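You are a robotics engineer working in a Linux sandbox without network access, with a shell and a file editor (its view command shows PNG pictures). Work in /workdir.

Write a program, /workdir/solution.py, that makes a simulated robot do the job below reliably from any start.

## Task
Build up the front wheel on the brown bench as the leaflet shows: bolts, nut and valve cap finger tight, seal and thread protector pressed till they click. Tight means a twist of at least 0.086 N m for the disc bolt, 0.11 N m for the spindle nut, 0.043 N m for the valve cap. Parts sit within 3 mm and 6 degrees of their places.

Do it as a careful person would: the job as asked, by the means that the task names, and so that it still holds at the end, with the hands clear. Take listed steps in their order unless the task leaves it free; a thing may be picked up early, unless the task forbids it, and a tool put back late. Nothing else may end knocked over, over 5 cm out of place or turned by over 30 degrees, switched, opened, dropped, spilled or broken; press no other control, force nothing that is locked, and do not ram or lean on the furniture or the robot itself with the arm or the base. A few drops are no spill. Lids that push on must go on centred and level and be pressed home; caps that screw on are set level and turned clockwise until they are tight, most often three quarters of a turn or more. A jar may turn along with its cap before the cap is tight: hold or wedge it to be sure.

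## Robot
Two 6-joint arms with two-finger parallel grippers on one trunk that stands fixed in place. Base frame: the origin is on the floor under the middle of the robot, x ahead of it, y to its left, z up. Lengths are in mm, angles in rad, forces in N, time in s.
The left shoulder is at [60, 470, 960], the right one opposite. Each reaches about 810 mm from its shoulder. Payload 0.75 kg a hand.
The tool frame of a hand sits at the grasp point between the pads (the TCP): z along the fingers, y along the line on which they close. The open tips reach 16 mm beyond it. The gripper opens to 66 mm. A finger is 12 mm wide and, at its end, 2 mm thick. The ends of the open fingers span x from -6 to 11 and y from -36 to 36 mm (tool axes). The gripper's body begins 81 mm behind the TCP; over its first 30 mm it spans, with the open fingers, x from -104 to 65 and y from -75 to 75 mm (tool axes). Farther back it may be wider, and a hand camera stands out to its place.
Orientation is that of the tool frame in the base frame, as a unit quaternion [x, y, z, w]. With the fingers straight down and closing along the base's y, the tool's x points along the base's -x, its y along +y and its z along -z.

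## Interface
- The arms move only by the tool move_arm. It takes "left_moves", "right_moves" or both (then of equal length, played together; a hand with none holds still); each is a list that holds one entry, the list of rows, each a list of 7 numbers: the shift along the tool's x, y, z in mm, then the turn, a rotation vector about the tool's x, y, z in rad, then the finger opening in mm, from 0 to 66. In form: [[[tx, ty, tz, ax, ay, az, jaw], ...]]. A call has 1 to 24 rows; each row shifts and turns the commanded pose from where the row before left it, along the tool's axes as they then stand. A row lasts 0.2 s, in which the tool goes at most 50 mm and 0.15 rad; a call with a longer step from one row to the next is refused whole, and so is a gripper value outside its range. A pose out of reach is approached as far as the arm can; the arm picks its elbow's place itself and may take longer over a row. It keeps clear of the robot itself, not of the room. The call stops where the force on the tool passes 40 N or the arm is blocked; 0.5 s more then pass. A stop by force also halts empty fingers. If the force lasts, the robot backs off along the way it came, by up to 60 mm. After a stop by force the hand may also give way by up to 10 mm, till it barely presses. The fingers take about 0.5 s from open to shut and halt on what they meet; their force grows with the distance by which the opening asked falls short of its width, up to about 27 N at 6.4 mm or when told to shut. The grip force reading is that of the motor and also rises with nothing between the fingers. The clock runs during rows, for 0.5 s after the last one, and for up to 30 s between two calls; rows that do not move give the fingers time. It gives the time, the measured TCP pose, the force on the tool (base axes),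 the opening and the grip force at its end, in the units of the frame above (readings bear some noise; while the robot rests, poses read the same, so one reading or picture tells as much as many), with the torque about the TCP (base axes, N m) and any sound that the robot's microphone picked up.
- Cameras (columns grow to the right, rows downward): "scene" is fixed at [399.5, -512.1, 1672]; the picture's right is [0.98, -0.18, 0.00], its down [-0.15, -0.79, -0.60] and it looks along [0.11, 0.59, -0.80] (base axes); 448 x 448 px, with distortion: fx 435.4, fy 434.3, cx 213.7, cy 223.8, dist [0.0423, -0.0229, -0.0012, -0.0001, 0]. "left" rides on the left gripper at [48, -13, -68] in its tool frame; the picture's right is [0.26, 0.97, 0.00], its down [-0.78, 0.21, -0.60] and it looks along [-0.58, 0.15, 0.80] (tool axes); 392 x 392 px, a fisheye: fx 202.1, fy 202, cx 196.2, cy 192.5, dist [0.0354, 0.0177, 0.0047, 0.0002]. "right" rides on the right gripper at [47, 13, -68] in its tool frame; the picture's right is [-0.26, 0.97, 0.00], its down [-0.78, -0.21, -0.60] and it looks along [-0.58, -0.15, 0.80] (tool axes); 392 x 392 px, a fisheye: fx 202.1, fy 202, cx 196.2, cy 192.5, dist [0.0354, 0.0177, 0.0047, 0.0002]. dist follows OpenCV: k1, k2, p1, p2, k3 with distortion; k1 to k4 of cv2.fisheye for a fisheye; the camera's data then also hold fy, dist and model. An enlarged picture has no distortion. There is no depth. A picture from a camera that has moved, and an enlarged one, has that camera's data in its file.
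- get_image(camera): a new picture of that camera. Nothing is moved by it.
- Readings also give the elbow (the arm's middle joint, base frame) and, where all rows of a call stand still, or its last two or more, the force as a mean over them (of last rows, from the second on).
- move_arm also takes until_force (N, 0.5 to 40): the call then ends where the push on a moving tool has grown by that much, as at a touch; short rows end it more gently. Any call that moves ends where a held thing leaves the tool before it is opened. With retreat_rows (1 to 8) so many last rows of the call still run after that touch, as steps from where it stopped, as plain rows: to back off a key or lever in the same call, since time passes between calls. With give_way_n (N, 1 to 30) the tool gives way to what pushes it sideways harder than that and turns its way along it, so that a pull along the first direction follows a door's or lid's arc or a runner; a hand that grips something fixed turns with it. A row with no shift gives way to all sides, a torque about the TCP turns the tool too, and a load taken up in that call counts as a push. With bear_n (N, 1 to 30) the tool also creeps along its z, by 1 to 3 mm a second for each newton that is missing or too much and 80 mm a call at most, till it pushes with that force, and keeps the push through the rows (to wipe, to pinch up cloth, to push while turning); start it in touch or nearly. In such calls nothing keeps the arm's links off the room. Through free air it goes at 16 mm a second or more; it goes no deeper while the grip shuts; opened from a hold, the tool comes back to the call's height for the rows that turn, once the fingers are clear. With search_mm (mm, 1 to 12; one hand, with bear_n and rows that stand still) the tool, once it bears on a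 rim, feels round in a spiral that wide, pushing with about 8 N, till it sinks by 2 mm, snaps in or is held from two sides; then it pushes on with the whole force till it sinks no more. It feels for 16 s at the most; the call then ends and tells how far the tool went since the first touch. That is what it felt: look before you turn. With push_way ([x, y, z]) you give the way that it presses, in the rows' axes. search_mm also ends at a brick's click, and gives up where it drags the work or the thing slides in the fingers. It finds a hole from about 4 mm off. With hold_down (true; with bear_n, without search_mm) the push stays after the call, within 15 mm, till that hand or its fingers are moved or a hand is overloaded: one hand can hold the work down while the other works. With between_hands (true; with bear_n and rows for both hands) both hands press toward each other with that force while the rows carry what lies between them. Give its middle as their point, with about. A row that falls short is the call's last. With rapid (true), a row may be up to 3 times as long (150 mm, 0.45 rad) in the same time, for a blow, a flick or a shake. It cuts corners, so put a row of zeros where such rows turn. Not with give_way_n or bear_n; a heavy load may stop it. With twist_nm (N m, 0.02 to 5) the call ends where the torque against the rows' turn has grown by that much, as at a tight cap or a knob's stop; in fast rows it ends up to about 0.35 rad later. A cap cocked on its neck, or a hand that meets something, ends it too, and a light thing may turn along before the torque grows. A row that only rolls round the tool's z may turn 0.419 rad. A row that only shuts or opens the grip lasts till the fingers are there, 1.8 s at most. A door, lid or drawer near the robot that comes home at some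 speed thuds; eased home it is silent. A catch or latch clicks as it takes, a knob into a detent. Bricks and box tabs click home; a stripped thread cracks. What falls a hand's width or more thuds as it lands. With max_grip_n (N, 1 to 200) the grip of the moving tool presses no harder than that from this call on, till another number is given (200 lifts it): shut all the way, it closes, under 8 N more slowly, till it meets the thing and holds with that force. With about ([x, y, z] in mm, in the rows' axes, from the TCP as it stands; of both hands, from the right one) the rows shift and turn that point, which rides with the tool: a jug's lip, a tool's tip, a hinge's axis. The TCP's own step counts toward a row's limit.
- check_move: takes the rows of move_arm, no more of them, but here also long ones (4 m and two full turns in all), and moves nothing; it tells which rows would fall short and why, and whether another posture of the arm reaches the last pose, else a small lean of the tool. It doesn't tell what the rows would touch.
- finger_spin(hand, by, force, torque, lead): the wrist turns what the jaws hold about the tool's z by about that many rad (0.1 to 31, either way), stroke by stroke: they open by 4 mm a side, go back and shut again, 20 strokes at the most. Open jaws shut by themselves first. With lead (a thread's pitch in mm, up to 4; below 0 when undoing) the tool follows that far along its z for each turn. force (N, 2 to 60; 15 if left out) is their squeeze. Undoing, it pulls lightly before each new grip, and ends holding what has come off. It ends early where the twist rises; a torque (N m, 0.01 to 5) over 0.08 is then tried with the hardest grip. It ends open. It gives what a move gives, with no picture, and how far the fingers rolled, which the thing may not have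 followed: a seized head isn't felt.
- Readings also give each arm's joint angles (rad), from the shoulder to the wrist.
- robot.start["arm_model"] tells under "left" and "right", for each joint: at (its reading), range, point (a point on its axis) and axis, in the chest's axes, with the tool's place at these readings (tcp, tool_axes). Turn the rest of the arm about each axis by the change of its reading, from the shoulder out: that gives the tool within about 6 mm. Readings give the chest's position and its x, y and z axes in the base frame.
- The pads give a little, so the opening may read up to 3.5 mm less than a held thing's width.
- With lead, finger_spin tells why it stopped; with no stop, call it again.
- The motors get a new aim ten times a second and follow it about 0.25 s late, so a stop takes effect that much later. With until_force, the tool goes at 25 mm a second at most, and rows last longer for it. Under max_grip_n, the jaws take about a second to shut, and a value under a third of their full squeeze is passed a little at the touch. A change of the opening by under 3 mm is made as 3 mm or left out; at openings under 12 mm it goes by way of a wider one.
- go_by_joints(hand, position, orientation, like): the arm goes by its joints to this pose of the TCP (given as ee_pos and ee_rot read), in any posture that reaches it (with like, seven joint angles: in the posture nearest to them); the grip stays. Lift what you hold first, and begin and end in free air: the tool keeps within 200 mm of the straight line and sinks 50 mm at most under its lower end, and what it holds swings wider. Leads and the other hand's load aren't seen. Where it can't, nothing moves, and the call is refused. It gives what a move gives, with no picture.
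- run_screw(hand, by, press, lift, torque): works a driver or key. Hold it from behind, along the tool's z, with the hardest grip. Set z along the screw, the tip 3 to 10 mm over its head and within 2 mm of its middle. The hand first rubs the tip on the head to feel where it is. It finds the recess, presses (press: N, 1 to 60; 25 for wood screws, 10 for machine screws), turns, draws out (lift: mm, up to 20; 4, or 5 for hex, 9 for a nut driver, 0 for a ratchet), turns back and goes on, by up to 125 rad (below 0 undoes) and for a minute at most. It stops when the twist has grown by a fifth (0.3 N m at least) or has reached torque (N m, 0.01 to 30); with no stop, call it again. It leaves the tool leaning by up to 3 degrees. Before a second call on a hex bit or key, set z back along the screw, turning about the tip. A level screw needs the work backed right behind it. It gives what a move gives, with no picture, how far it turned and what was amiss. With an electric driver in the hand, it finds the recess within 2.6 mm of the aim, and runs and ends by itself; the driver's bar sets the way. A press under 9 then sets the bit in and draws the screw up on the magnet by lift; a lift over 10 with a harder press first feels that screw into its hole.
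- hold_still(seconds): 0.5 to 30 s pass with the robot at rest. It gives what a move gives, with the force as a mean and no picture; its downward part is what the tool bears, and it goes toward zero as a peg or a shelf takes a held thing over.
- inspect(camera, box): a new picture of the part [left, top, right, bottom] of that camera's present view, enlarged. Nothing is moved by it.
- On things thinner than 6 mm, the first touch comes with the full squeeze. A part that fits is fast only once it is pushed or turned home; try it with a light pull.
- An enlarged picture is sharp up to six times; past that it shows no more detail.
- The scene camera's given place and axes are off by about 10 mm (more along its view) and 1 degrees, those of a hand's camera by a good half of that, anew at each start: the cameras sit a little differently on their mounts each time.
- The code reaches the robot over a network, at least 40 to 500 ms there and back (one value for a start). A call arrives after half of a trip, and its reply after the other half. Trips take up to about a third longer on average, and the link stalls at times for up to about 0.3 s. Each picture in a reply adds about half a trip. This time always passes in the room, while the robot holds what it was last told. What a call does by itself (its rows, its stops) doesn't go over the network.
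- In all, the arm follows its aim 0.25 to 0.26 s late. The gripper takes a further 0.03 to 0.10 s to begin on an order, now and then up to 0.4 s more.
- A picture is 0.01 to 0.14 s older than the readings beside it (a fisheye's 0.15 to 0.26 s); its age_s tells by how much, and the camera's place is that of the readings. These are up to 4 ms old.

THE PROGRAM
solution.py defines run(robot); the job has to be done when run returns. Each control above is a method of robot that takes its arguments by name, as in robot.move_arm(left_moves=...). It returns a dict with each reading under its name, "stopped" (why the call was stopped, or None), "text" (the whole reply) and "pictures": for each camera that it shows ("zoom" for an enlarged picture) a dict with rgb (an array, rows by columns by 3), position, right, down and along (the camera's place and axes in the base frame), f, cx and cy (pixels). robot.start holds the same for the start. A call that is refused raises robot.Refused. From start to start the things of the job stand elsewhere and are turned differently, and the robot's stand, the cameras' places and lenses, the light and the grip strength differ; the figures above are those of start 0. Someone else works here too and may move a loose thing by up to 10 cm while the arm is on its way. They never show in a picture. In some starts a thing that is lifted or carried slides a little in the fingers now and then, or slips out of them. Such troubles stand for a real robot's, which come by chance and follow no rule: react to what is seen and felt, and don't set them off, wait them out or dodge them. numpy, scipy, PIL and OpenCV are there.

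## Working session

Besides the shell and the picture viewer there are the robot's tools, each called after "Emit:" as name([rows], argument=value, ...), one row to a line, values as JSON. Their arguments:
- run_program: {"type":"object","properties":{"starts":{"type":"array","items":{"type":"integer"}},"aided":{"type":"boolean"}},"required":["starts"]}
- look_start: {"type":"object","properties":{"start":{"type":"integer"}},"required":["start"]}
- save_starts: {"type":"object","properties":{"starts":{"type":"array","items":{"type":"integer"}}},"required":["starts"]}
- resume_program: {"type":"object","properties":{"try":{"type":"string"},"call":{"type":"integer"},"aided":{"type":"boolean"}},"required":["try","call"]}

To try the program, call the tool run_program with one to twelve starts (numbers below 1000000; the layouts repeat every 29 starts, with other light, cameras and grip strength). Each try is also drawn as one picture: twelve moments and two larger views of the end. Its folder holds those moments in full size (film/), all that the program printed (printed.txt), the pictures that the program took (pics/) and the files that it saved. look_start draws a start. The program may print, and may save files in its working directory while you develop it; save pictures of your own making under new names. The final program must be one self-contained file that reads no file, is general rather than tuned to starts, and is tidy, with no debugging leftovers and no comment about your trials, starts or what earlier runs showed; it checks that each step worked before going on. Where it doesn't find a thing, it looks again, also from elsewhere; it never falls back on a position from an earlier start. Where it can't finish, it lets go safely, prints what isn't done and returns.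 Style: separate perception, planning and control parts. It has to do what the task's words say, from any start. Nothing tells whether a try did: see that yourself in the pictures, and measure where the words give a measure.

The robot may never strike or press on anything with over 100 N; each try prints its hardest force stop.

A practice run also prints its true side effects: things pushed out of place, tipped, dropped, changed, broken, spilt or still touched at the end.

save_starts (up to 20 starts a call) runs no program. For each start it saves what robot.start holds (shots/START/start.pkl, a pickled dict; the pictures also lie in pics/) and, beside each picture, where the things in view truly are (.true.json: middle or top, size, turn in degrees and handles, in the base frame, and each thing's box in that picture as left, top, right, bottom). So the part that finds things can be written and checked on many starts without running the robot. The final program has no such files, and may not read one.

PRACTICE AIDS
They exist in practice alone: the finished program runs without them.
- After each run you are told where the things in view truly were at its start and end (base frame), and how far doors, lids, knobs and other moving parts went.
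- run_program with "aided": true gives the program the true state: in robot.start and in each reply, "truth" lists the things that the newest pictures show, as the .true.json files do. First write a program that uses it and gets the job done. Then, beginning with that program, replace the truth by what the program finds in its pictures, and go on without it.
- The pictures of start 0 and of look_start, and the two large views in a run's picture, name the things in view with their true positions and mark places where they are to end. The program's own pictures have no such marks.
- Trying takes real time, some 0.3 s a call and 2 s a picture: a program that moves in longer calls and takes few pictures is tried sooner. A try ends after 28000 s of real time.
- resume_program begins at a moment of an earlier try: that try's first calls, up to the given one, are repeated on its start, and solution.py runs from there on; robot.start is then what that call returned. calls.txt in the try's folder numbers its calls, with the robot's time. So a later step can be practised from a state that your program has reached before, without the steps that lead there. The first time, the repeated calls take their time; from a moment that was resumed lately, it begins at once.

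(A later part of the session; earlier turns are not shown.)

```bash
cd /workdir; cat src/c_vision.py src/d_calib.py
```

```text
# =====================================================================================
# Perception: pictures, and fitting the known shapes to their edges
# =====================================================================================

class Picture:
    """A picture with its lens. `camera` is the best known pose, `reported` the robot's own."""

    def __init__(self, data):
        self.data, self.rgb = data, data["rgb"]
        u, _, v = np.linalg.svd(np.c_[data["right"], data["down"], data["along"]])
        self.reported = self.camera = pose(u @ v, data["position"])
        self.size, self.centre = self.rgb.shape[1], np.array([data["cx"], data["cy"]]) - 0.5
        self.tone = cv2.GaussianBlur(16 * np.sqrt(self.rgb.astype(np.float32) + 5), (0, 0), 0.8)
        self.free = np.zeros(self.rgb.shape[:2], np.float32)
        self.free[2:-2, 2:-2] = 1
        self.screens = []

    def lens(self, points):
        """Pixels of points that are given in the camera's own axes."""
        d = self.data
        xy = points[..., :2] / np.maximum(points[..., 2:], 1e-3)
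        if d.get("model") == "fisheye":
            angle = np.arctan2(length(points[..., :2]), points[..., 2])[..., None]
            xy = unit(points[..., :2]) * angle * np.polyval([*d["dist"][::-1], 1], angle ** 2)
        elif "dist" in d:
            k1, k2, _, _, k3 = d["dist"]
            xy = xy * np.polyval([k3, k2, k1, 1], np.minimum(length(xy) ** 2, 1))[..., None]
        return xy * [d["f"], d.get("fy", d["f"])] + self.centre

    def pixels(self, points):
        return self.lens(apply(inverse(self.camera), points))

    def at_height(self, pixel, z):
        """Where the ray through a pixel of an enlarged picture meets the level z."""
        ray = self.camera[:3, :3] @ [*(pixel - self.centre), self.data["f"]]
        return self.camera[:3, 3] + ray * (z - self.camera[2, 3]) / ray[2]

    def on_level(self, point, z):
        """The place on the level z that shows where this point does."""
        eye = self.camera[:3, 3]
        return eye + (point - eye) * (z - eye[2]) / (point - eye)[2]

    def scale_at(self, point):
        """Pixels to the mm."""
        return self.data["f"] / max(apply(inverse(self.camera), point)[2], 1.0)

    def hide(self, points, margin=2):
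        """Leaves out what the hull of these points covers."""
        hull = cv2.convexHull(np.clip(self.pixels(points), -9000, 9000).astype(np.int32))
        cv2.fillConvexPoly(self.free, hull, 0)
        cv2.polylines(self.free, [hull], True, 0, 2 * margin + 1)

    def keep(self, points):
        """Leaves out all but what the hull of these points covers."""
        before = self.free.copy()
        self.hide(points, 0)
        self.free = before - self.free

    def unscreened(self, points):
        """Which points, in the camera's axes, lie behind none of the screens (convex bodies)."""
        shown = np.ones(len(points), bool)
        for faces in self.screens:
            rates = points @ faces[:, :3].T + 1e-9
            crossings = -faces[:, 3] / rates
            shown &= (np.where(rates < 0, crossings, 0).max(1)
                      > np.where(rates > 0, crossings, 1).min(1).clip(max=0.98))
        return shown

    @staticmethod
    def sample(layer, pixels):
        flat = np.clip(pixels, -9, 9000).astype(np.float32).reshape(-1, pixels.shape[-2], 2)
        out = [cv2.remap(layer, flat[i:i + 30000], None, cv2.INTER_LINEAR,
                         borderMode=cv2.BORDER_REPLICATE) for i in range(0, len(flat), 30000)]
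        return np.concatenate(out).reshape(pixels.shape[:-1] + layer.shape[2:])

    def contrast(self, pixels, normals, gap=1.0):
        """Size of the step in colour across each of these edge points."""
        step = (self.sample(self.tone, pixels + gap * normals)
                - self.sample(self.tone, pixels - gap * normals))
        return colour_step(step) * self.sample(self.free, pixels)

    def colour(self, points):
        """Median colour at those of the points that are in view, or None."""
        pixels = self.pixels(points)
        seen = self.sample(self.free, pixels) > 0.5
        if seen.mean() < 0.25:
            return None
        return np.median(self.sample(self.rgb, pixels)[seen], axis=0)


def colour_step(step):
    """Size of a difference in tone, with a change of hue counting more than one of shade."""
    grey = step.mean(-1)
    return np.sqrt(grey ** 2 + 3 * ((step - grey[..., None]) ** 2).mean(-1))


@dataclass
class Shape:
    """The edges by which a thing is known, in its own frame, and what may hide them."""
    edges: np.ndarray = field(default_factory=lambda: np.zeros((0, 6)))
    walls: tuple = ()
    solids: tuple = ()

    def __add__(self, other):
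        return Shape(np.vstack([self.edges, other.edges]), self.walls + other.walls,
                     self.solids + other.solids)

    def narrowed(self, factor):
        """The same shape squashed along y."""
        return Shape(self.edges * np.tile([1, factor, 1], 2), (),
                     tuple((x, y, factor * r, low, high) for x, y, r, low, high in self.solids))

    def moved(self, frame):
        """Its edges after a change of pose."""
        return Shape(np.hstack([apply(frame, self.edges[:, :3]),
                                self.edges[:, 3:] @ frame[:3, :3].T]))

    def above(self, z):
        return Shape(self.edges[self.edges[:, 2] > z],
                     tuple((x, y, r, max(low, z), high) for x, y, r, low, high in self.walls
                           if high > z + 3), self.solids)

    def seen_from(self, eye):
        """Points and directions of the edges and outlines that show from there."""
        edges = [self.edges]
        for x, y, radius, low, high in self.walls:
            toward = eye[:2] - [x, y]
            spread = np.arccos(min(radius / length(toward), 1))
            for side in (-spread, spread):
                foot = radius * level(heading(toward) + side) + [x, y, 0]
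                edges.append(line(foot + low * UP, foot + high * UP).edges)
        edges = np.vstack(edges)
        points, sight = edges[:, :3], eye - edges[:, :3]
        shown = np.ones(len(edges), bool)
        for x, y, radius, low, high in self.solids:
            ends = np.sort((np.array([low + 0.2, high - 0.2]) - points[:, 2:])
                           / (sight[:, 2:] + 1e-9)).clip(0, 1)
            to_axis = [x, y] - points[:, :2]
            t = ((to_axis * sight[:, :2]).sum(1) / (length(sight[:, :2]) ** 2 + 1e-9))
            gap = length(to_axis - t.clip(ends[:, 0], ends[:, 1])[:, None] * sight[:, :2])
            shown &= (gap > radius - 0.15) | (ends[:, 0] == ends[:, 1])
        return edges[shown, :3], edges[shown, 3:]


def line(a, b, spacing=1.5):
    a, b = np.array(a, float), np.array(b, float)
    count = max(2, int(length(b - a) / spacing))
    t = (np.arange(count)[:, None] + 1) / (count + 1)
    return Shape(np.hstack([a + t * (b - a), np.tile(unit(b - a), (count, 1))]))


def ring(radius, z, at=(0, 0), count=None):
    angles = np.linspace(0, 2 * np.pi, count or int(16 + 2 * radius), endpoint=False)
    return Shape(np.hstack([radius * level(angles) + [at[0], at[1], z], level(angles + np.pi / 2)]))


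def arc(radius, start, end, count=6):
    angles = np.linspace(start, end, count)
    return Shape(np.hstack([radius * level(angles), level(angles + np.pi / 2)]))


def polygon(corners, spacing=1.5):
    return sum((line(a, b, spacing) for a, b in zip(corners, np.roll(corners, -1, 0))), Shape())


def hexagon(across, z):
    """Its flats face along y."""
    return polygon(across / np.sqrt(3) * level(SIXTHS) + z * UP, 1.2)


def hexagon_ridges(across, low, high):
    return sum((line(corner + low * UP, corner + high * UP)
                for corner in across / np.sqrt(3) * level(SIXTHS)), Shape())


def solid(radius, low, high, at=(0, 0)):
    return Shape(solids=((at[0], at[1], radius, low, high),))


def wall(radius, low, high, at=(0, 0)):
    return Shape(walls=((at[0], at[1], radius, low, high),)) + solid(radius, low, high, at)


def sleeve(radius, bore, height):
    return sum((ring(r, z) for r, z in product((radius - 0.3, bore), (0, height))),
               wall(radius, 0, height))


@dataclass
class Fit:
    """A shape matched in a picture: its pose, the same from the camera, and how sure it is."""
    pose: np.ndarray
    from_camera: np.ndarray
    information: np.ndarray
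    support: float
    in_view: float

    def good(self, support=0.6, in_view=0.4):
        return self.support >= support and self.in_view >= in_view


def outline(picture, shape, from_camera):
    """The shape's points that face the camera, their pixels and the edges' normals there."""
    points, along = shape.seen_from(inverse(from_camera)[:3, 3])
    shown = picture.unscreened(apply(from_camera, points))
    points, along = points[shown], along[shown]
    pixels = picture.lens(apply(from_camera, points))
    tangents = unit(picture.lens(apply(from_camera, points + 0.05 * along)) - pixels)
    return points, pixels, tangents[:, ::-1] * [1, -1]


def nearest_edges(picture, pixels, normals, reach):
    """For each point the distance to the likeliest edge along its normal, and a weight."""
    half = np.ceil(2.5 * reach) + 3
    offsets = np.arange(-half, half + 0.1, 0.5)
    probes = pixels[:, None] + offsets[:, None] * normals[:, None]
    tones = picture.sample(picture.tone, probes)
    slope = colour_step(tones[:, 4:] - tones[:, :-4])
    before, here, after, offsets = slope[:, :-2], slope[:, 1:-1], slope[:, 2:], offsets[3:-3]
    peaks = (here > before) & (here >= after) & (here > 3.5)
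    peaks &= picture.sample(picture.free, probes)[:, 3:-3] > 0.99
    score = peaks * np.minimum(here, 40) * np.exp(-0.5 * (offsets / reach) ** 2)
    best = np.arange(len(pixels)), score.argmax(1)
    bend = np.minimum(before[best] - 2 * here[best] + after[best], -1e-6)
    found = score[best] > 0
    distance = offsets[best[1]] + 0.25 * (before[best] - after[best]) / bend
    return np.where(found, distance, 0), found * np.minimum(here[best] / 15, 1)


def fit_shape(picture, shape, guess, slack, reaches=(3, 2, 2, 1.5, 1, 1)):
    """Moves the shape from a guess onto the picture's edges; slack is the guess's spread."""
    start = from_camera = inverse(picture.camera) @ guess
    prior = np.diag(1 / np.square(slack))
    for reach in reaches:
        points, pixels, normals = outline(picture, shape, from_camera)
        free = picture.sample(picture.free, pixels) > 0.5 if len(points) else np.zeros(1, bool)
        if free.sum() < 8:
            return Fit(guess, start, np.zeros((6, 6)), 0.0, 0.0)
        points, pixels, normals = points[free], pixels[free], normals[free]
        distance, weight = nearest_edges(picture, pixels, normals, reach)
        pull = np.stack([((picture.lens(apply(from_camera, points + 0.01 * axis)) - pixels)
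                          * normals).sum(1) / 0.01 for axis in np.eye(3)], 1)
        slopes = np.hstack([pull, np.cross(points, pull)])
        step, drift = np.zeros(6), twist_between(start, from_camera)
        for _ in range(4):
            trust = weight / (1 + ((distance - slopes @ step) / (0.5 * reach)) ** 2) / reach ** 2
            information = slopes.T @ (slopes * trust[:, None])
            step = np.linalg.solve(information + prior,
                                   slopes.T @ (trust * distance) - prior @ drift)
        from_camera = nudged(from_camera, step)
    found = picture.camera @ from_camera
    limit = max(0.9, 0.3 * picture.scale_at(found[:3, 3]))
    on_edge = (weight > 0.3) & (np.abs(distance - slopes @ step) < limit)
    return Fit(found, from_camera, information, on_edge.mean(), free.mean())


def edge_score(picture, shape, guess, gap=1.5):
    """How well the shape in this pose lies on edges, from 0 to 1."""
    _, pixels, normals = outline(picture, shape, inverse(picture.camera) @ guess)
    contrast = picture.contrast(pixels, normals, gap)
    return (contrast / (contrast + 10)).mean()


def sweep_shape(picture, shape, guesses, reach, gap=1.5, keep=1):
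    """Slides each guess level by up to reach mm; gives the poses that lie best on edges."""
    found = []
    for guess in guesses:
        points, pixels, normals = outline(picture, shape, inverse(picture.camera) @ guess)
        if not len(points):
            continue
        thin = slice(None, None, max(1, len(points) // 70))
        middle = apply(guess, [0, 0, np.median(points[:, 2])])
        half = min(reach * picture.scale_at(middle), picture.size / 2)
        steps = np.arange(-np.ceil(half / gap), np.ceil(half / gap) + 1) * gap
        shifts = np.stack(np.meshgrid(steps, steps), -1).reshape(-1, 2)
        shifts = shifts[length(shifts) <= half + gap]
        contrast = picture.contrast(pixels[thin] + shifts[:, None], normals[thin], gap)
        score = (contrast / (contrast + 15)).mean(1)
        for _ in range(keep):
            best = score.argmax()
            place = picture.at_height(picture.pixels(middle) + shifts[best], middle[2])
            found.append((score[best], shifted(guess, place - middle)))
            score[length(shifts - shifts[best]) < 4 * gap] = 0
    return [guess for _, guess in sorted(found, key=lambda item: -item[0])]


def search_shape(picture, shape, guesses, reach, slack, tries=4, gap=2.0):
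    """The best fit of a shape within reach mm of any of the guesses."""
    starts = sweep_shape(picture, shape, guesses, reach, gap, keep=2)[:tries] or guesses[:1]
    fits = [fit_shape(picture, shape, start, slack) for start in starts]
    return max(fits, key=lambda fit: fit.support * min(fit.in_view, 0.6))


def spot_rings(picture, middle, reach, radii, grain=0.5, count=6):
    """Places on the level of middle round which edges run at these radii, with their scores."""
    def square(half):
        steps = np.arange(-int(half / grain), int(half / grain) + 1) * grain
        return steps + 1j * steps[:, None]

    grid, spokes = square(reach + max(radii)), square(max(radii) + 3 * grain)
    places = middle + np.stack([grid.real, grid.imag, 0 * grid.real], -1)
    pixels = picture.pixels(places)
    along_y, along_x = np.gradient(picture.sample(picture.tone, pixels), axis=(0, 1))
    edges = ((along_x + 1j * along_y) ** 2).mean(-1)
    edges *= picture.sample(picture.free, pixels) / (np.abs(edges) + 9)
    band = sum(np.exp(-0.5 * ((np.abs(spokes) - r) / grain) ** 2) / r for r in radii)
    kernel = band / band.sum() * np.exp(2j * np.angle(spokes))
    score = cv2.filter2D(edges.real, -1, kernel.real) + cv2.filter2D(edges.imag, -1, kernel.imag)
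    peaks = (score == cv2.dilate(score, np.ones((15, 15)))) & (np.abs(grid) < reach)
    order = np.argsort(-score[peaks])[:count]
    return list(zip(places[peaks][order], score[peaks][order]))


# =====================================================================================
# Perception: calibration of the arms and their cameras on the things they see
# =====================================================================================

@dataclass
class Sighting:
    side: str
    joints: np.ndarray
    landmark: int
    from_tool: np.ndarray
    information: np.ndarray


class Calibration:
    """The errors of the arms' readings and the poses of the landmarks, solved together.

    For each arm the unknowns are six joint offsets, the twist of the hand on the wrist, the give
    of four joints under the arm's weight, four errors of length and two tilts of its foot.
    """
    SPREAD = np.r_[np.array([0.8, 0.7, 0.8, 3, 2, 3]) * DEG, 1, 0.5, 1.5, np.full(3, 0.5 * DEG),
                   np.array([0.03, 0.05, 0.15, 0.1]) * DEG, 1.5, 1.5, 1, 1, np.full(2, 0.5 * DEG)]
    EXPECTED = np.r_[np.zeros(8), -1.3, np.zeros(3), np.array([0, 0, -0.18, -0.11]) * DEG, np.zeros(6)]
    JITTER = np.diag(np.r_[np.full(3, 0.2), np.full(3, 0.08 * DEG)] ** 2)

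    def __init__(self, linkages):
        self.linkages, self.mounts = linkages, dict(CAMERA_MOUNTS)
        self.errors = {side: self.EXPECTED.copy() for side in linkages}
        self.landmarks, self.priors, self.sightings = {}, {}, []

    def weight_torques(self, side, q):
        """What the arm's own weight asks of the four joints after the waist, in N m."""
        tool, points, axes = self.linkages[side].frames(q)
        centres = np.array([0.3 * points[1] + 0.7 * points[2], 0.4 * points[2] + 0.6 * points[3],
                            points[3] + 85 * tool[:3, 2] - 8 * tool[:3, 0]])
        borne = np.array([[8, 7.5, 10], [0, 7.5, 10], [0, 0, 10], [0, 0, 10]]) / 1000
        moments = borne @ centres - borne.sum(1)[:, None] * points[1:5]
        return axes[1:5, 1] * moments[:, 0] - axes[1:5, 0] * moments[:, 1]

    def offsets(self, side, q):
        errors = self.errors[side]
        return errors[:6] + np.r_[0, errors[12:16] * self.weight_torques(side, q), 0]

    def length_axes(self, side, q):
        """The ways in which the four errors of length shift the tool."""
        _, points, axes = self.linkages[side].frames(q)
        return np.vstack([unit(np.diff(points[1:4], axis=0)), axes[1], UP])

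    def foot(self, side):
        tilt = from_rotvec([*self.errors[side][20:], 0])
        return turned(np.eye(4), tilt, self.linkages[side].shoulder)

    def true_tool(self, side, q):
        q, errors = q + self.offsets(side, q), self.errors[side]
        tool = shifted(self.linkages[side].tool(q), errors[16:20] @ self.length_axes(side, q))
        return nudged(self.foot(side) @ tool, errors[6:12])

    def joints_for(self, side, tool):
        """The readings of the joints at which the tool truly has this pose."""
        linkage, errors = self.linkages[side], self.errors[side]
        tool = nudged(inverse(self.foot(side)) @ tool, -errors[6:12])
        shift = errors[16:20] @ self.length_axes(side, linkage.joints(tool))
        q = linkage.joints(shifted(tool, -shift))
        return q - self.offsets(side, q)

    def joints_at(self, side, picture):
        return self.linkages[side].joints(picture.reported @ inverse(CAMERA_MOUNTS[side]))

    def new_landmark(self, guess, spread):
        key = len(self.landmarks)
        self.landmarks[key], self.priors[key] = guess, (guess, np.array(spread, float))
        return key

    def add(self, side, picture, landmark, fit, size_doubt):
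        depth = np.r_[inverse(fit.from_camera)[:3, 3], 0, 0, 0] * size_doubt
        doubt = self.JITTER + np.outer(depth, depth)
        information = fit.information @ np.linalg.inv(np.eye(6) + doubt @ fit.information)
        self.sightings.append(Sighting(side, self.joints_at(side, picture), landmark,
                                       self.mounts[side] @ fit.from_camera, information))
        for _ in range(2):
            self.improve()

    def misfit(self, sighting):
        """The twist from a landmark to where it was seen, and its slopes by the arm's errors."""
        side, q = sighting.side, sighting.joints
        slopes = np.zeros((6, len(self.SPREAD)))
        slopes[:, 6:12] = adjoint(inverse(sighting.from_tool))
        seen = self.true_tool(side, q) @ sighting.from_tool
        own_axes = np.kron(np.eye(2), seen[:3, :3].T)
        slopes[:, :6] = own_axes @ self.linkages[side].jacobian(q, seen[:3, 3])
        slopes[:, 12:16] = slopes[:, 1:5] * self.weight_torques(side, q)
        slopes[:3, 16:20] = (self.length_axes(side, q) @ seen[:3, :3]).T
        slopes[:, 20:] = adjoint(inverse(shifted(seen, -self.linkages[side].shoulder)))[:, 3:5]
        return twist_between(self.landmarks[sighting.landmark], seen), slopes

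    def improve(self):
        """One Gauss-Newton step in which sightings that disagree count for less."""
        n = len(self.SPREAD)
        columns = {side: np.arange(n) + n * i for i, side in enumerate(self.errors)}
        columns.update({key: np.arange(6) + 2 * n + 6 * key for key in self.landmarks})
        spread = np.concatenate([self.SPREAD] * 2 + [s for _, s in self.priors.values()])
        drift = np.concatenate([e - self.EXPECTED for e in self.errors.values()]
                               + [twist_between(self.priors[key][0], now)
                                  for key, now in self.landmarks.items()])
        terms = []
        for sighting in self.sightings:
            misfit, slopes = self.misfit(sighting)
            used = np.r_[columns[sighting.side], columns[sighting.landmark]]
            terms.append((used, misfit, np.hstack([slopes, -np.eye(6)]), sighting.information))
        step = None
        for _ in range(3):
            normal, pull = np.diag(spread ** -2), drift / spread ** 2
            for used, misfit, slopes, information in terms:
                left = np.zeros(6) if step is None else misfit + slopes @ step[used]
                weighted = slopes.T @ information / (1 + left @ information @ left / 25)
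                normal[np.ix_(used, used)] += weighted @ slopes
                pull[used] += weighted @ misfit
            step = -np.linalg.solve(normal, pull)
        for side in self.errors:
            self.errors[side] += step[columns[side]]
        for key in self.landmarks:
            self.landmarks[key] = nudged(self.landmarks[key], step[columns[key]])
```

```bash
cd /workdir; cat src/e_sight.py src/g_arm.py
```

```text
# =====================================================================================
# Perception: looking at things with a hand's camera
# =====================================================================================

FINGER_HULL = np.array([[9, -1, 17], [-3, -1, 17], [9, 3, 17], [26, 4.5, -40], [-35, 0, -70],
                        [30, 37, -40], [-35, 42, -75], [28, 6, -60], [-20, 0, -85]])
FINGER_FACES = np.array([[0, 0, 1, -16.3], [0, -1, -0.095, 1.85], [0, 1, 0.41, -8.4],
                         [-1, 0, 0.35, -7.6], [1, 0, 0.3, -12.8]])
STANDING = [6, 6, 2.5, 0.02, 0.02, 0.1]     # how far a standing part may be from where it's sought
TOPPLED = [3, 3, 3, 0.1, 0.03, 0.1]
BENCH_TINT = np.array([0.23, 0.2])          # logs of its red to green and green to blue
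SEATED = [1, 1, 1, 0.01, 0.01, 0.1]
IN_HAND = np.array([1, 0.6, 1, 0.015, 0.04, 0.08])


def is_tinted(own, bench, hue):
    """Which colours have this hue, judged by the bench's colour beside them. Glare pales them."""
    tint = (BENCH_TINT - np.diff(np.log((own + 8.0) / (bench + 8.0)))) @ [1, 1j]
    if hue is None:
        return np.abs(tint) < 0.22
    slack = np.where(own.max(-1) > 245, 2, 1)
    return (np.abs(tint) > 0.35 / slack) & (np.abs(wrap(np.angle(tint) - hue)) < 22 * DEG * slack)


def has_tint(picture, top, signs):
    """Whether the top of a part that would be at this place has the right colour."""
    own, bench = (picture.colour(top + radius * level(np.arange(24) * 15 * DEG))
                  for radius in (signs.patch, 27))
    return own is not None and bench is not None and is_tinted(own, bench, signs.hue)


def spot_tints(picture, cell, reach):
    """Kinds and middles of the patches that have the colour and the size of a lying part."""
    steps = np.arange(-reach - 40, reach + 41)
    places = cell + np.stack(np.meshgrid(steps, steps, 9), -1)[:, :, 0]
    pixels = picture.pixels(places)
    view, free = picture.sample(picture.rgb, pixels), picture.sample(picture.free, pixels) > 0.5
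    own, bench = cv2.medianBlur(view, 3), cv2.medianBlur(view, 71)
    for kind in LYING:
        patches = (is_tinted(own, bench, KIT[kind].hue) & free).astype(np.uint8)
        patches = cv2.morphologyEx(patches, cv2.MORPH_CLOSE, np.ones((3, 3)))
        count, labels = cv2.connectedComponents(cv2.morphologyEx(patches, cv2.MORPH_OPEN, np.ones((5, 5))))
        for patch in (places[labels == label] for label in range(1, count)):
            if (0.4 < len(patch) / (kind.width * kind.height) < 2
                    and length(patch.mean(0) - cell) < reach):
                yield kind, patch.mean(0)


def streak_heading(picture, middle, half):
    """The heading along which the shading changes least, as it does along a lying cylinder."""
    steps = np.linspace(-half, half, 25)
    places = middle + np.stack(np.meshgrid(steps, steps, 0), -1)[:, :, 0]
    along_y, along_x = np.gradient(picture.sample(picture.tone, picture.pixels(places)), axis=(0, 1))
    slopes = ((along_x + 1j * along_y) ** 2).mean(-1)
    return np.angle(-(slopes / np.sqrt(np.abs(slopes) + 1)).sum()) / 2


def lying_as_seen(picture, kind, fit):
    middle = picture.on_level(Part(kind, fit.pose).middle, BENCH + LYING[kind].middle)
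    return lying_pose(kind, middle, heading(fit.pose[:3, 2]))


def guess_lying(picture, kind, middle):
    """The part that lies about there, on the plain bench, if the picture bears that out, or None."""
    turns = np.arange(24) * 15 * DEG
    around = np.log(picture.sample(picture.rgb, picture.pixels(middle + 27 * level(turns))) + 8.0)
    if np.mean(around[:, 0] - around[:, 2] > BENCH_TINT.sum() / 3) < 0.5:
        return None
    if not kind.flats:
        turns = streak_heading(picture, middle, 0.3 * kind.width) + turns[::12]
    fit = search_shape(picture, LYING[kind].shape, [lying_pose(kind, middle, a) for a in turns], 7,
                       TOPPLED, tries=8)
    return Part(kind, lying_as_seen(picture, kind, fit)) if fit.good(0.45, 0.7) else None


def likeliest_parts(found, discs):
    """Of all that might be parts, the best ones: no more than the kit has, and one to a place."""
    parts = []
    for _, part in sorted(found, key=lambda item: -item[0]):
        fellows = [other for other in parts if other.kind is part.kind]
        in_one_rack = all(part.lying or other.lying or length(part.place - other.place) < 130
                          for other in fellows)
        if (len(fellows) < KIT[part.kind].count and in_one_rack
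                and all(length((part.middle - other.middle)[:2]) > 26 for other in parts)
                and all(length(part.place[:2] - disc[:2, 3]) > 110 for disc in discs)):
            parts.append(part)
    return parts


def fit_held(picture, shape, tool, hold):
    """The fit of a part between the pads, where it may have slid or swivelled."""
    best = fit_shape(picture, shape, tool @ hold, IN_HAND / 4, (5, 3, 2, 2, 1.5, 1, 1))
    if best.support < 0.8:
        across = unit(np.cross(PAD - LENS, [0, 1, 0]))
        slid = [tool @ shifted(turned(hold, rot_y(a * DEG), PAD), s * across + d * unit(PAD - LENS))
                for a, s, d in product(range(-20, 21, 5), np.arange(-8, 8, 0.5), (-6, -3, 0, 3, 6))]
        slid.sort(key=lambda guess: -edge_score(picture, shape, guess))
        other = max((fit_shape(picture, shape, guess, IN_HAND) for guess in [best.pose] + slid[:6]),
                    key=lambda fit: fit.support)
        if other.support > max(best.support + 0.12, 0.6):
            return other
    return best


def least_slid(seen, before, point, eye):
    """The pose of a held part that shows like the seen one and is the likeliest after the last."""
    shifts = np.arange(-9, 9, 0.1)[:, None] * unit(apply(seen, point) - eye)
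    slides = apply(inverse(before), apply(seen, point) + shifts) - point
    costs = length(slides[:, :2]) ** 2 + 2 * np.log1p((slides[:, 2] / 0.85) ** 2)
    return shifted(seen, shifts[costs.argmin()])


class Eye:
    """The camera on one hand."""

    def __init__(self, robot, arm):
        self.robot, self.arm, self.side = robot, arm, arm.side
        self.calibration = arm.calibration
        self.lens = Picture(robot.get_image(camera=self.side)["pictures"][self.side])

    def aimed(self, picture):
        """The picture with its camera's pose by the latest calibration."""
        joints = self.calibration.joints_at(self.side, picture)
        picture.camera = (self.calibration.true_tool(self.side, joints)
                          @ self.calibration.mounts[self.side])
        return picture

    def look(self, point, radius, beyond_fingers=True):
        """An enlarged picture of what lies round this point."""
        self.arm.come_to_rest()
        mount, size = self.calibration.mounts[self.side], self.lens.size
        self.lens.camera = self.arm.tool @ mount
        half = self.lens.data["f"] * np.arctan(radius / length(point - self.lens.camera[:3, 3]))
        half = np.clip(half, size / 12, size / 2 - 1)
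        middle = np.clip(self.lens.pixels(point), half, size - half)
        box = [round(v) for v in (*(middle - half), *(middle + half))]
        reply = self.robot.inspect(camera=self.side, box=box)
        picture = self.aimed(Picture(reply["pictures"]["zoom"]))
        for side in (-1, 1) * beyond_fingers:
            hull = (FINGER_HULL + [0, self.arm.width / 2, 0]) * [1, side, 1]
            picture.hide(apply(picture.camera @ inverse(mount), hull))
        if beyond_fingers and len(self.arm.load) and not self.arm.weight:
            picture.hide(apply(picture.camera @ inverse(mount), self.arm.load), 6)
        self.picture = picture
        return picture

    def look_between_fingers(self, point, radius):
        picture = self.look(point, radius, beyond_fingers=False)
        for side in (-1, 1):
            finger = pose(np.diag([1, side, 1]), [0, -self.arm.width / 2, 0])
            picture.screens.append(FINGER_FACES @ finger @ self.calibration.mounts[self.side])
        return picture

    def look_at_fingers(self):
        """A picture that is cut out alike every time."""
        self.arm.come_to_rest()
        return self.look(self.arm.tool[:3, 3], 80, beyond_fingers=False)

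    def check_fingers(self, pictures, support):
        """Learns how the camera sits on its mount from the open fingers, dark in all pictures."""
        picture = Picture({**pictures[0].data, "rgb": np.max([p.rgb for p in pictures], 0)})
        picture.camera = self.calibration.mounts[self.side]
        guesses = [pose(at=depth * unit(TIP - picture.camera[:3, 3])) for depth in range(-34, 35, 2)]
        fit = search_shape(picture, fingers_shape(self.arm.OPEN), guesses, 18,
                           [8, 8, 8, 0.012, 0.012, 0.012], tries=8)
        if fit.good(support):
            self.calibration.mounts[self.side] = inverse(fit.from_camera)
        return fit.good(support)

    def find_hub(self, middle, reach):
        """The fit of the bare hub somewhere round this place, or None."""
        picture = self.look(middle, reach + 50)
        spots = [spot for scale in (0.94, 1, 1.06) for spot in
                 spot_rings(picture, middle, reach, scale * np.array([50, 28.5, 19]), 1.2, 2)]
        for place, _ in sorted(spots, key=lambda spot: -spot[1])[:4]:
            guesses = [pose(rot_z(turn * DEG), place + depth * unit(place - picture.camera[:3, 3]))
                       for turn, depth in product(range(-42, 45, 6), (-24, -12, 0, 12, 24))]
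            fit = self.check_hub(HUB_SHAPE, guesses, 5)
            if fit is not None:
                return fit
        return None

    def check_hub(self, shape, guesses, reach):
        """The fit of the hub within reach of the guesses, or None."""
        picture = self.look(guesses[0][:3, 3] + 10 * UP, 58 + reach)
        sight = unit(guesses[0][:3, 3] - picture.camera[:3, 3])
        guesses = [shifted(turned(guess, from_rotvec(roll * reach / 700 * sight), guess[:3, 3]),
                           depth * reach / 3 * sight)
                   for guess, depth, roll in product(guesses, (0, -1, 1), (0, -1, 1))]
        fit = search_shape(picture, shape, guesses, reach, [10, 10, 10, 0.05, 0.05, 0.05], tries=8)
        return fit if fit.good(0.7, 0.5) else None

    def find_parts(self, picture, cell, known=(), kit=KIT):
        """What may be parts, other than the known posts, in a picture of a patch of the bench."""
        found = []
        for x, y, radius, top in known:
            if length(cell[:2] - [x, y]) < 150:
                picture.hide(post_points((x, y), radius, BENCH, top, 2))
        for kind, signs in kit.items():
            tops = cell + (signs.rest + kind.height) * UP
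            for top, score in spot_rings(picture, tops, 72, signs.rings, 0.6, signs.count + 2):
                if score > 0.25 and has_tint(picture, top, signs):
                    part = Part(kind, pose(at=top - kind.height * UP))
                    fit = self.fit_part(part, 4)
                    if fit.good(0.5, 0.7):
                        part.pose = pose(rot_z(heading(fit.pose[:3, 0])), part.place)
                        found.append((score + fit.support + kind.width / 100, part))
        for part in filter(None, (guess_lying(picture, *spot) for spot in spot_tints(picture, cell, 72))):
            fit = self.fit_part(part, 4)
            say("lying?", part.kind.name, part.middle, fit.support, fit.in_view)
            if fit.good(0.5 if kit is DROPPED_KIT else 0.6, 0.7):
                part.pose = lying_as_seen(self.picture, part.kind, fit)
                found.append((2 * fit.support, part))
        return found

    def find_disc(self, picture, cell):
        """The pose of the disc if it lies on its rest in this patch of the bench, or None."""
        middle = np.array([cell[0], cell[1], DISC_REST])
        for place, score in spot_rings(picture, middle, 72, (28.65, 54.9), 1.2, 1):
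            if score > 0.25:
                return self.check_disc([pose(rot_z(a * DEG), place) for a in range(-45, 45, 3)], 6)
        return None

    def fit_part(self, part, reach):
        kind = part.kind
        picture = self.look(part.middle, 0.6 * max(kind.width, kind.height) + reach + 8)
        shape, slack, turns = kind.shape, STANDING, range(-30, 30, 10) if kind.flats else [0]
        if part.lying:
            shape, slack, turns = LYING[kind].shape, TOPPLED, [*range(-16, 17, 8)]
            turns += [turn + 180 for turn in turns if reach > 10 and not LYING[kind].reversible]
        guesses = [turned(part.pose, rot_z(turn * DEG), part.middle) for turn in turns]
        return search_shape(picture, shape, guesses, reach, slack, tries=8 if part.lying else 4)

    def check_part(self, part, reach, support=0.5):
        """Looks for a part near its last place; a sighting refines that and the calibration."""
        kind, fit, picture = part.kind, self.fit_part(part, reach), self.picture
        if not fit.good(support - 0.1 * part.lying):
            return False
        if part.lying:
            part.pose = lying_as_seen(picture, kind, fit)
            return True
        top = picture.on_level(apply(fit.pose, kind.height * UP), part.top[2])
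        if reach > 10 and not (fit.good(0.8) or has_tint(picture, top, KIT[kind])):
            return False
        if part.landmark is None or length(top - part.top) > 4:
            upright = pose(rot_z(heading(fit.pose[:3, 0])), top - kind.height * UP)
            part.landmark = self.calibration.new_landmark(upright, [9, 9, 0.4, 0.01, 0.01, 0.1])
        self.calibration.add(self.side, picture, part.landmark, fit, size_doubt=0.02)
        part.pose = self.calibration.landmarks[part.landmark]
        return True

    def check_held(self, kind, hold):
        """The pose in the tool's frame of a part that was last known to have this one, or None."""
        tool = self.arm.tool
        picture = self.look_between_fingers(apply(tool @ hold, kind.height / 2 * UP),
                                            0.6 * max(kind.width, kind.height) + 12)
        shape = kind.shape + kind.underside
        if kind.squeeze:
            shape = shape.narrowed(min(1, (self.arm.width + 1.6) / kind.width))
        fit = fit_held(picture, shape, tool, hold)
        if kind.width < 15 or kind.squeeze:     # its size in the picture doesn't tell how far it is
            fit.pose = least_slid(fit.pose, tool @ hold, kind.height / 2 * UP, picture.camera[:3, 3])
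        return inverse(tool) @ fit.pose if fit.good(0.5, 0.3) else None

    def check_height(self, part, low, high):
        """Finds how high on its axis a part sits that has been set on the wheel."""
        kind, heights, axis = part.kind, np.arange(low, high, 0.5), part.place * [1, 1, 0]
        picture = self.look_between_fingers(axis + (heights.mean() + kind.height / 2) * UP,
                                            0.6 * max(kind.width, kind.height + high - low) + 8)
        shape = (kind.shape + kind.underside).above(min(SPIGOT - low, kind.height - 1)
                                                    if kind is not BOLT else 15)
        if kind not in (BOLT, CAP, PROTECTOR):
            shape += solid(6, kind.height, SPINDLE_TOP - heights.mean())
        if high + kind.height < SPIGOT:
            picture.keep(apply(pose(at=axis), ring(18.5, SPIGOT).edges[:, :3]))
        turns = np.arange(-6, 6) * 5 * DEG if kind.flats else [0]
        guesses = [pose(rot_z(a), axis + z * UP) for a, z in product(turns, heights)]
        fit = search_shape(picture, shape, guesses, 0.5, SEATED, tries=8)
        top, eye = apply(fit.pose, kind.height * UP), picture.camera[:3, 3]
        z = eye[2] - (eye - top)[2] * length((eye - axis)[:2]) / length((eye - top)[:2])
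        say("height", kind.name, z - kind.height, fit.pose[:3, 3] - axis, heading(fit.pose[:3, 0]) / DEG, fit.support, fit.in_view)
        seen = fit.good({BOLT: 0.68, SEAL: 0.45}.get(kind, 0.58), 0.2)
        if seen:
            part.pose = pose(at=axis + (z - kind.height) * UP)
        return seen

    def check_disc(self, guesses, reach):
        """The pose of the disc's upper face near one of the guesses, or None."""
        picture = self.look(guesses[0][:3, 3], 100)
        fit = search_shape(picture, DISC_SHAPE, guesses, reach, [5, 5, 5, 0.1, 0.1, 0.1], tries=12)
        fit = fit_shape(picture, DISC_SHAPE, fit.pose, [5, 5, 5, 0.1, 0.1, 0.1])
        return fit.pose if fit.good(0.6, 0.25) else None

    def find_disc_on_hub(self, wheel):
        """The pose of the disc round the spindle, level or tipped off the spigot, or None."""
        seat = wheel @ pose(at=DISC_THICKNESS * UP)
        offsets = [r * level(a) for r, count in ((0, 1), (8, 6), (16, 12))
                   for a in np.arange(count) * 2 * np.pi / count]
        guesses = [seat @ pose(from_rotvec(tip * DEG * np.cross(UP, unit(offset))) @ rot_z(a * DEG),
                               offset + 3 * length(unit(offset)) * UP)
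                   for offset, tip, a in product(offsets, (0, 3, 6), range(-16, 17, 4))
                   if offset.any() or not tip]
        disc = self.check_disc(guesses, 5)
        if disc is None or length(disc[:3, 3] - seat[:3, 3]) > 2.5:
            return disc
        spindle = fit_shape(self.picture, SPINDLE_SHAPE, wheel, [1, 1, 0.01, 1e-3, 1e-3, 1e-3])
        error = (spindle.pose - wheel)[:3, 3] * spindle.good()
        say("spindle", error, spindle.support, (disc - seat)[:3, 3])
        return pose(disc[:3, :3], self.picture.on_level(disc[:3, 3], seat[2, 3]) - error)


# =====================================================================================
# Control: one soft arm
# =====================================================================================

class Trouble(Exception):
    """A step didn't work."""


class Lost(Trouble):
    """A part isn't where it was thought to be."""

    def __init__(self, part, where):
        super().__init__(f"the {part.kind.name} isn't {where}")
        self.part = part


class Missing(Trouble):
    """A thing isn't to be seen anywhere, so there is no use in trying again."""


class Arm:
    """Moves one hand to true poses, allowing for its joints' friction, sag and give."""
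    PLAY = np.array([2.6, 6.5, 5, 2.5, 3, 3]) * 1e-3        # rad by which friction holds joints back
    DRAG = np.array([1, 1, 0, 5]) * 1e-3                    # more of it, to the N m of the arm's weight
    STICK = np.array([0.6, 1, 1, 0.7, 1, 0.7])              # how much of that outlasts a row
    SAG = np.array([2.35, 1.9, 8, 3]) * 1e-3                # rad to the N m of the arm's weight
    GIVE = np.array([14.5, 4.1, 3.2, 19, 11, 90]) * 1e-3    # rad to the N m of a load
    RUN_UP = np.array([-3, 12, -10, -3, -5, -3]) * 1e-3     # the last motion before a precise stop
    OPEN = 66.0

    def __init__(self, robot, side, calibration, planner):
        self.robot, self.side, self.calibration, self.planner = robot, side, calibration, planner
        self.linkage = planner.linkage
        self.jaw, self.load, self.weight, self.sounds = self.OPEN, (), 0.0, []
        self.lag = np.zeros(6)
        self.read(robot.start)
        self.rest()

    def read(self, reply):
        def reading(name):
            return np.array(reply[f"{self.side}_{name}"], float)

        axes = Rotation.from_quat(reading("ee_rot")).as_matrix()
        self.joints = self.linkage.joints(pose(axes, reading("ee_pos")))
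        self.posture, self.force = reading("joint angles"), reading("wrist_force")
        self.width, self.still = float(reading("gripper_width")), False
        if reply.get("heard"):
            self.sounds.append(str(reply["heard"]))
        return reply

    @property
    def tool(self):
        return self.calibration.true_tool(self.side, self.joints)

    def at(self, point=TOE):
        return apply(self.tool, point)

    def send(self, aims, **options):
        """Plays commanded poses as rows; tells why that was stopped, or None."""
        rows, before = [], self.aim
        for aim in aims:
            hop = twist_between(before, aim)
            count = int(max(length(hop[:3]) / 45, length(hop[3:]) / 0.145)) + 1
            for step in poses_between(before, aim, count):
                rows.append((step, [float(v) for v in (*twist_between(before, step), self.jaw)]))
                before = step
        for first in range(0, len(rows), 24):
            batch = rows[first:first + 24]
            self.aim = batch[-1][0]
            moves = {f"{self.side}_moves": [[row for _, row in batch]]}
            reply = self.read(self.robot.move_arm(**moves, **options))
            if reply["stopped"] or "out of reach" in reply["text"]:
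                self.rest()
                return reply["stopped"] or "out of reach"
        return None

    def command(self, aim):
        """Sets the commanded pose outright, which suits only one that is very near."""
        try:
            self.aim, before = aim, self.aim
            self.read(self.robot.go_by_joints(
                hand=self.side, position=aim[:3, 3].tolist(), like=self.posture.tolist(),
                orientation=Rotation.from_matrix(aim[:3, :3]).as_quat().tolist()))
        except self.robot.Refused:
            self.aim = before
            return False
        return True

    def rest(self):
        """Takes the present pose as the commanded one, which a stop leaves unknown."""
        self.goal, self.way, self.push = self.tool, np.zeros(6), np.zeros(3)
        self.aim = self.linkage.tool(self.joints)
        self.command(self.aim_for(self.joints))

    def give(self, q, push, point):
        """How far the joints yield when this point of the hand pushes with that force."""
        levers = self.linkage.jacobian(q, apply(self.linkage.tool(q), point))[:3] / 1000
        return self.GIVE * (push @ levers)

    def aim_for(self, q, point=TOE):
        """The command under which the joints come to these readings, the way they now move."""
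        torques = self.calibration.weight_torques(self.side, q)
        play = self.PLAY + np.r_[0, self.DRAG * np.abs(torques), 0]
        lag = self.lag * (1 if self.weight else (1 + self.way * np.sign(self.RUN_UP)) / 2)
        give = self.give(q, self.push, point)
        if self.weight:
            give += self.give(q, self.weight * UP, np.mean(self.load, 0))
        return self.linkage.tool(q + lag + play * self.way + give - np.r_[0, self.SAG * torques, 0])

    def follow(self, tools, push=(0, 0, 0), point=TOE, opening=None, **options):
        """Takes any new opening and goes through the poses, while the push changes by 5 N a row."""
        start, change = self.push, np.array(push, float) - self.push
        rise = max(1, int(np.ceil(length(change) / 5)))
        aims, before = [], self.calibration.joints_for(self.side, self.goal)
        tools = list(tools) + [tools[-1]] * (rise - len(tools))
        path = [self.calibration.joints_for(self.side, tool) for tool in tools]
        if np.any(path < np.minimum(JOINT_LOW, before) - 0.12) or np.any(path > JOINT_HIGH + 0.1):
            raise Trouble(f"the {self.side} arm can't take a pose that the step needs")
        for row, q in enumerate(path):
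            self.way, before = np.clip(self.STICK * self.way + (q - before) / 0.004, -1, 1), q
            self.push = start + change * min(1, (row + 1) / rise)
            aims.append(self.aim_for(q, point))
        if opening is not None:
            self.jaw, aims = opening, [self.aim] + aims
        self.goal = tools[-1]
        return self.send(aims, **options)

    def move(self, tool, step=12.0, **options):
        """Goes straight, by so many mm a row."""
        hop = twist_between(self.goal, tool)
        count = int(max(length(hop[:3]) / step, length(hop[3:]) / 0.08)) + 1
        return self.follow(poses_between(self.goal, tool, count), **options)

    def shift(self, by, **options):
        return self.move(shifted(self.goal, by), **options)

    def rise(self, height):
        """Goes straight up till the toes are truly this high."""
        for _ in range(4):
            if self.at()[2] < height:
                self.move(self.planner.lifted(self.goal, height + 4 - self.at()[2]), step=8)

    def bear_with(self, stopped, count):
        """Near full stretch the joints' friction alone may pass for a force and stop the arm."""
        if count > 3 or self.joints[2] > 1.15 or "force" not in stopped:
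            raise Trouble(f"the {self.side} arm was {stopped}")

    def travel(self, tool, step=35.0):
        """Goes there round what is in the way."""
        self.lag = 0.7 * self.lag
        for count in range(1, 9):
            stopped = self.follow(self.planner.route(self.goal, tool, max(self.jaw, self.width),
                                                     self.load, step))
            if not stopped:
                return
            self.bear_with(stopped, count)

    def approach(self, tool):
        """Comes to a near pose with each joint on the same side of its friction every time."""
        q = self.calibration.joints_for(self.side, tool)
        self.way = -np.sign(self.RUN_UP)
        stopped = self.send([self.aim_for(q - self.RUN_UP)])
        if stopped:
            return stopped
        self.goal, self.way = tool, np.sign(self.RUN_UP)
        return None if self.command(self.aim_for(q)) else self.send([self.aim_for(q)])

    def is_at(self, tool, point, side, height, slack=1.0):
        miss = self.at(point) - apply(tool, point)
        return max(length(miss[:2]) / side, abs(miss[2]) / height,
                   length(twist_between(self.tool, tool)[3:]) / DEG) < slack

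    def settle(self, tool, point=TOE, side=0.7, height=1.2):
        """Corrects the command, in free air, till the point is about that near to its place."""
        stops, lag = 0, self.lag
        for slack in (1, 1, 1.1, 1.25, 1.4, 1.6, 1.8, 2, 2.5, 3):
            far = length(twist_between(self.goal, tool) * [1, 1, 1, 100, 100, 100]) > 3
            stopped = (far or self.weight or self.push.any()) and self.move(tool, step=8)
            if not (stopped or self.weight or side > 1.3 and self.is_at(tool, point, side, height)):
                stopped = self.approach(tool)
            if stopped:
                stops += 1
                self.bear_with(stopped, stops)
            elif self.is_at(tool, point, side, height, slack):
                return
            else:
                self.learn(0.9 if length(self.at(point) - apply(tool, point)) > 1.5 else 0.5)
        say("unsettled", self.at(point) - apply(tool, point))
        self.lag = lag

    def learn(self, gain):
        miss = self.calibration.joints_for(self.side, self.goal) - self.joints
        self.lag = np.clip(self.lag + gain * miss, -0.025, 0.025)

    def drag(self, tool, point, limit, near=0.4):
        """Pulls a held thing level with a growing force till the point is at its place."""
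        push = np.zeros(3)
        for _ in range(12):
            stopped = self.move(tool, step=3, push=push, point=point)
            miss = (apply(tool, point) - self.at(point))[:2]
            if stopped or length(miss) < near:
                break
            levers = self.linkage.jacobian(self.joints, self.at(point))[:2]
            push[:2] += 700 * np.linalg.solve(levers * self.GIVE @ levers.T, miss)
            push *= min(1, limit / length(push))

    def relax(self):
        """Stops pushing on what the hand touches."""
        self.move(self.tool)

    def grip(self, opening):
        self.jaw = np.clip(opening, 0, self.OPEN)
        self.send([self.aim])
        return self.width

    def wait(self, seconds=0.5):
        self.read(self.robot.hold_still(seconds=seconds))
        self.still = True

    def come_to_rest(self):
        if not self.still:
            self.wait(0.6)
```

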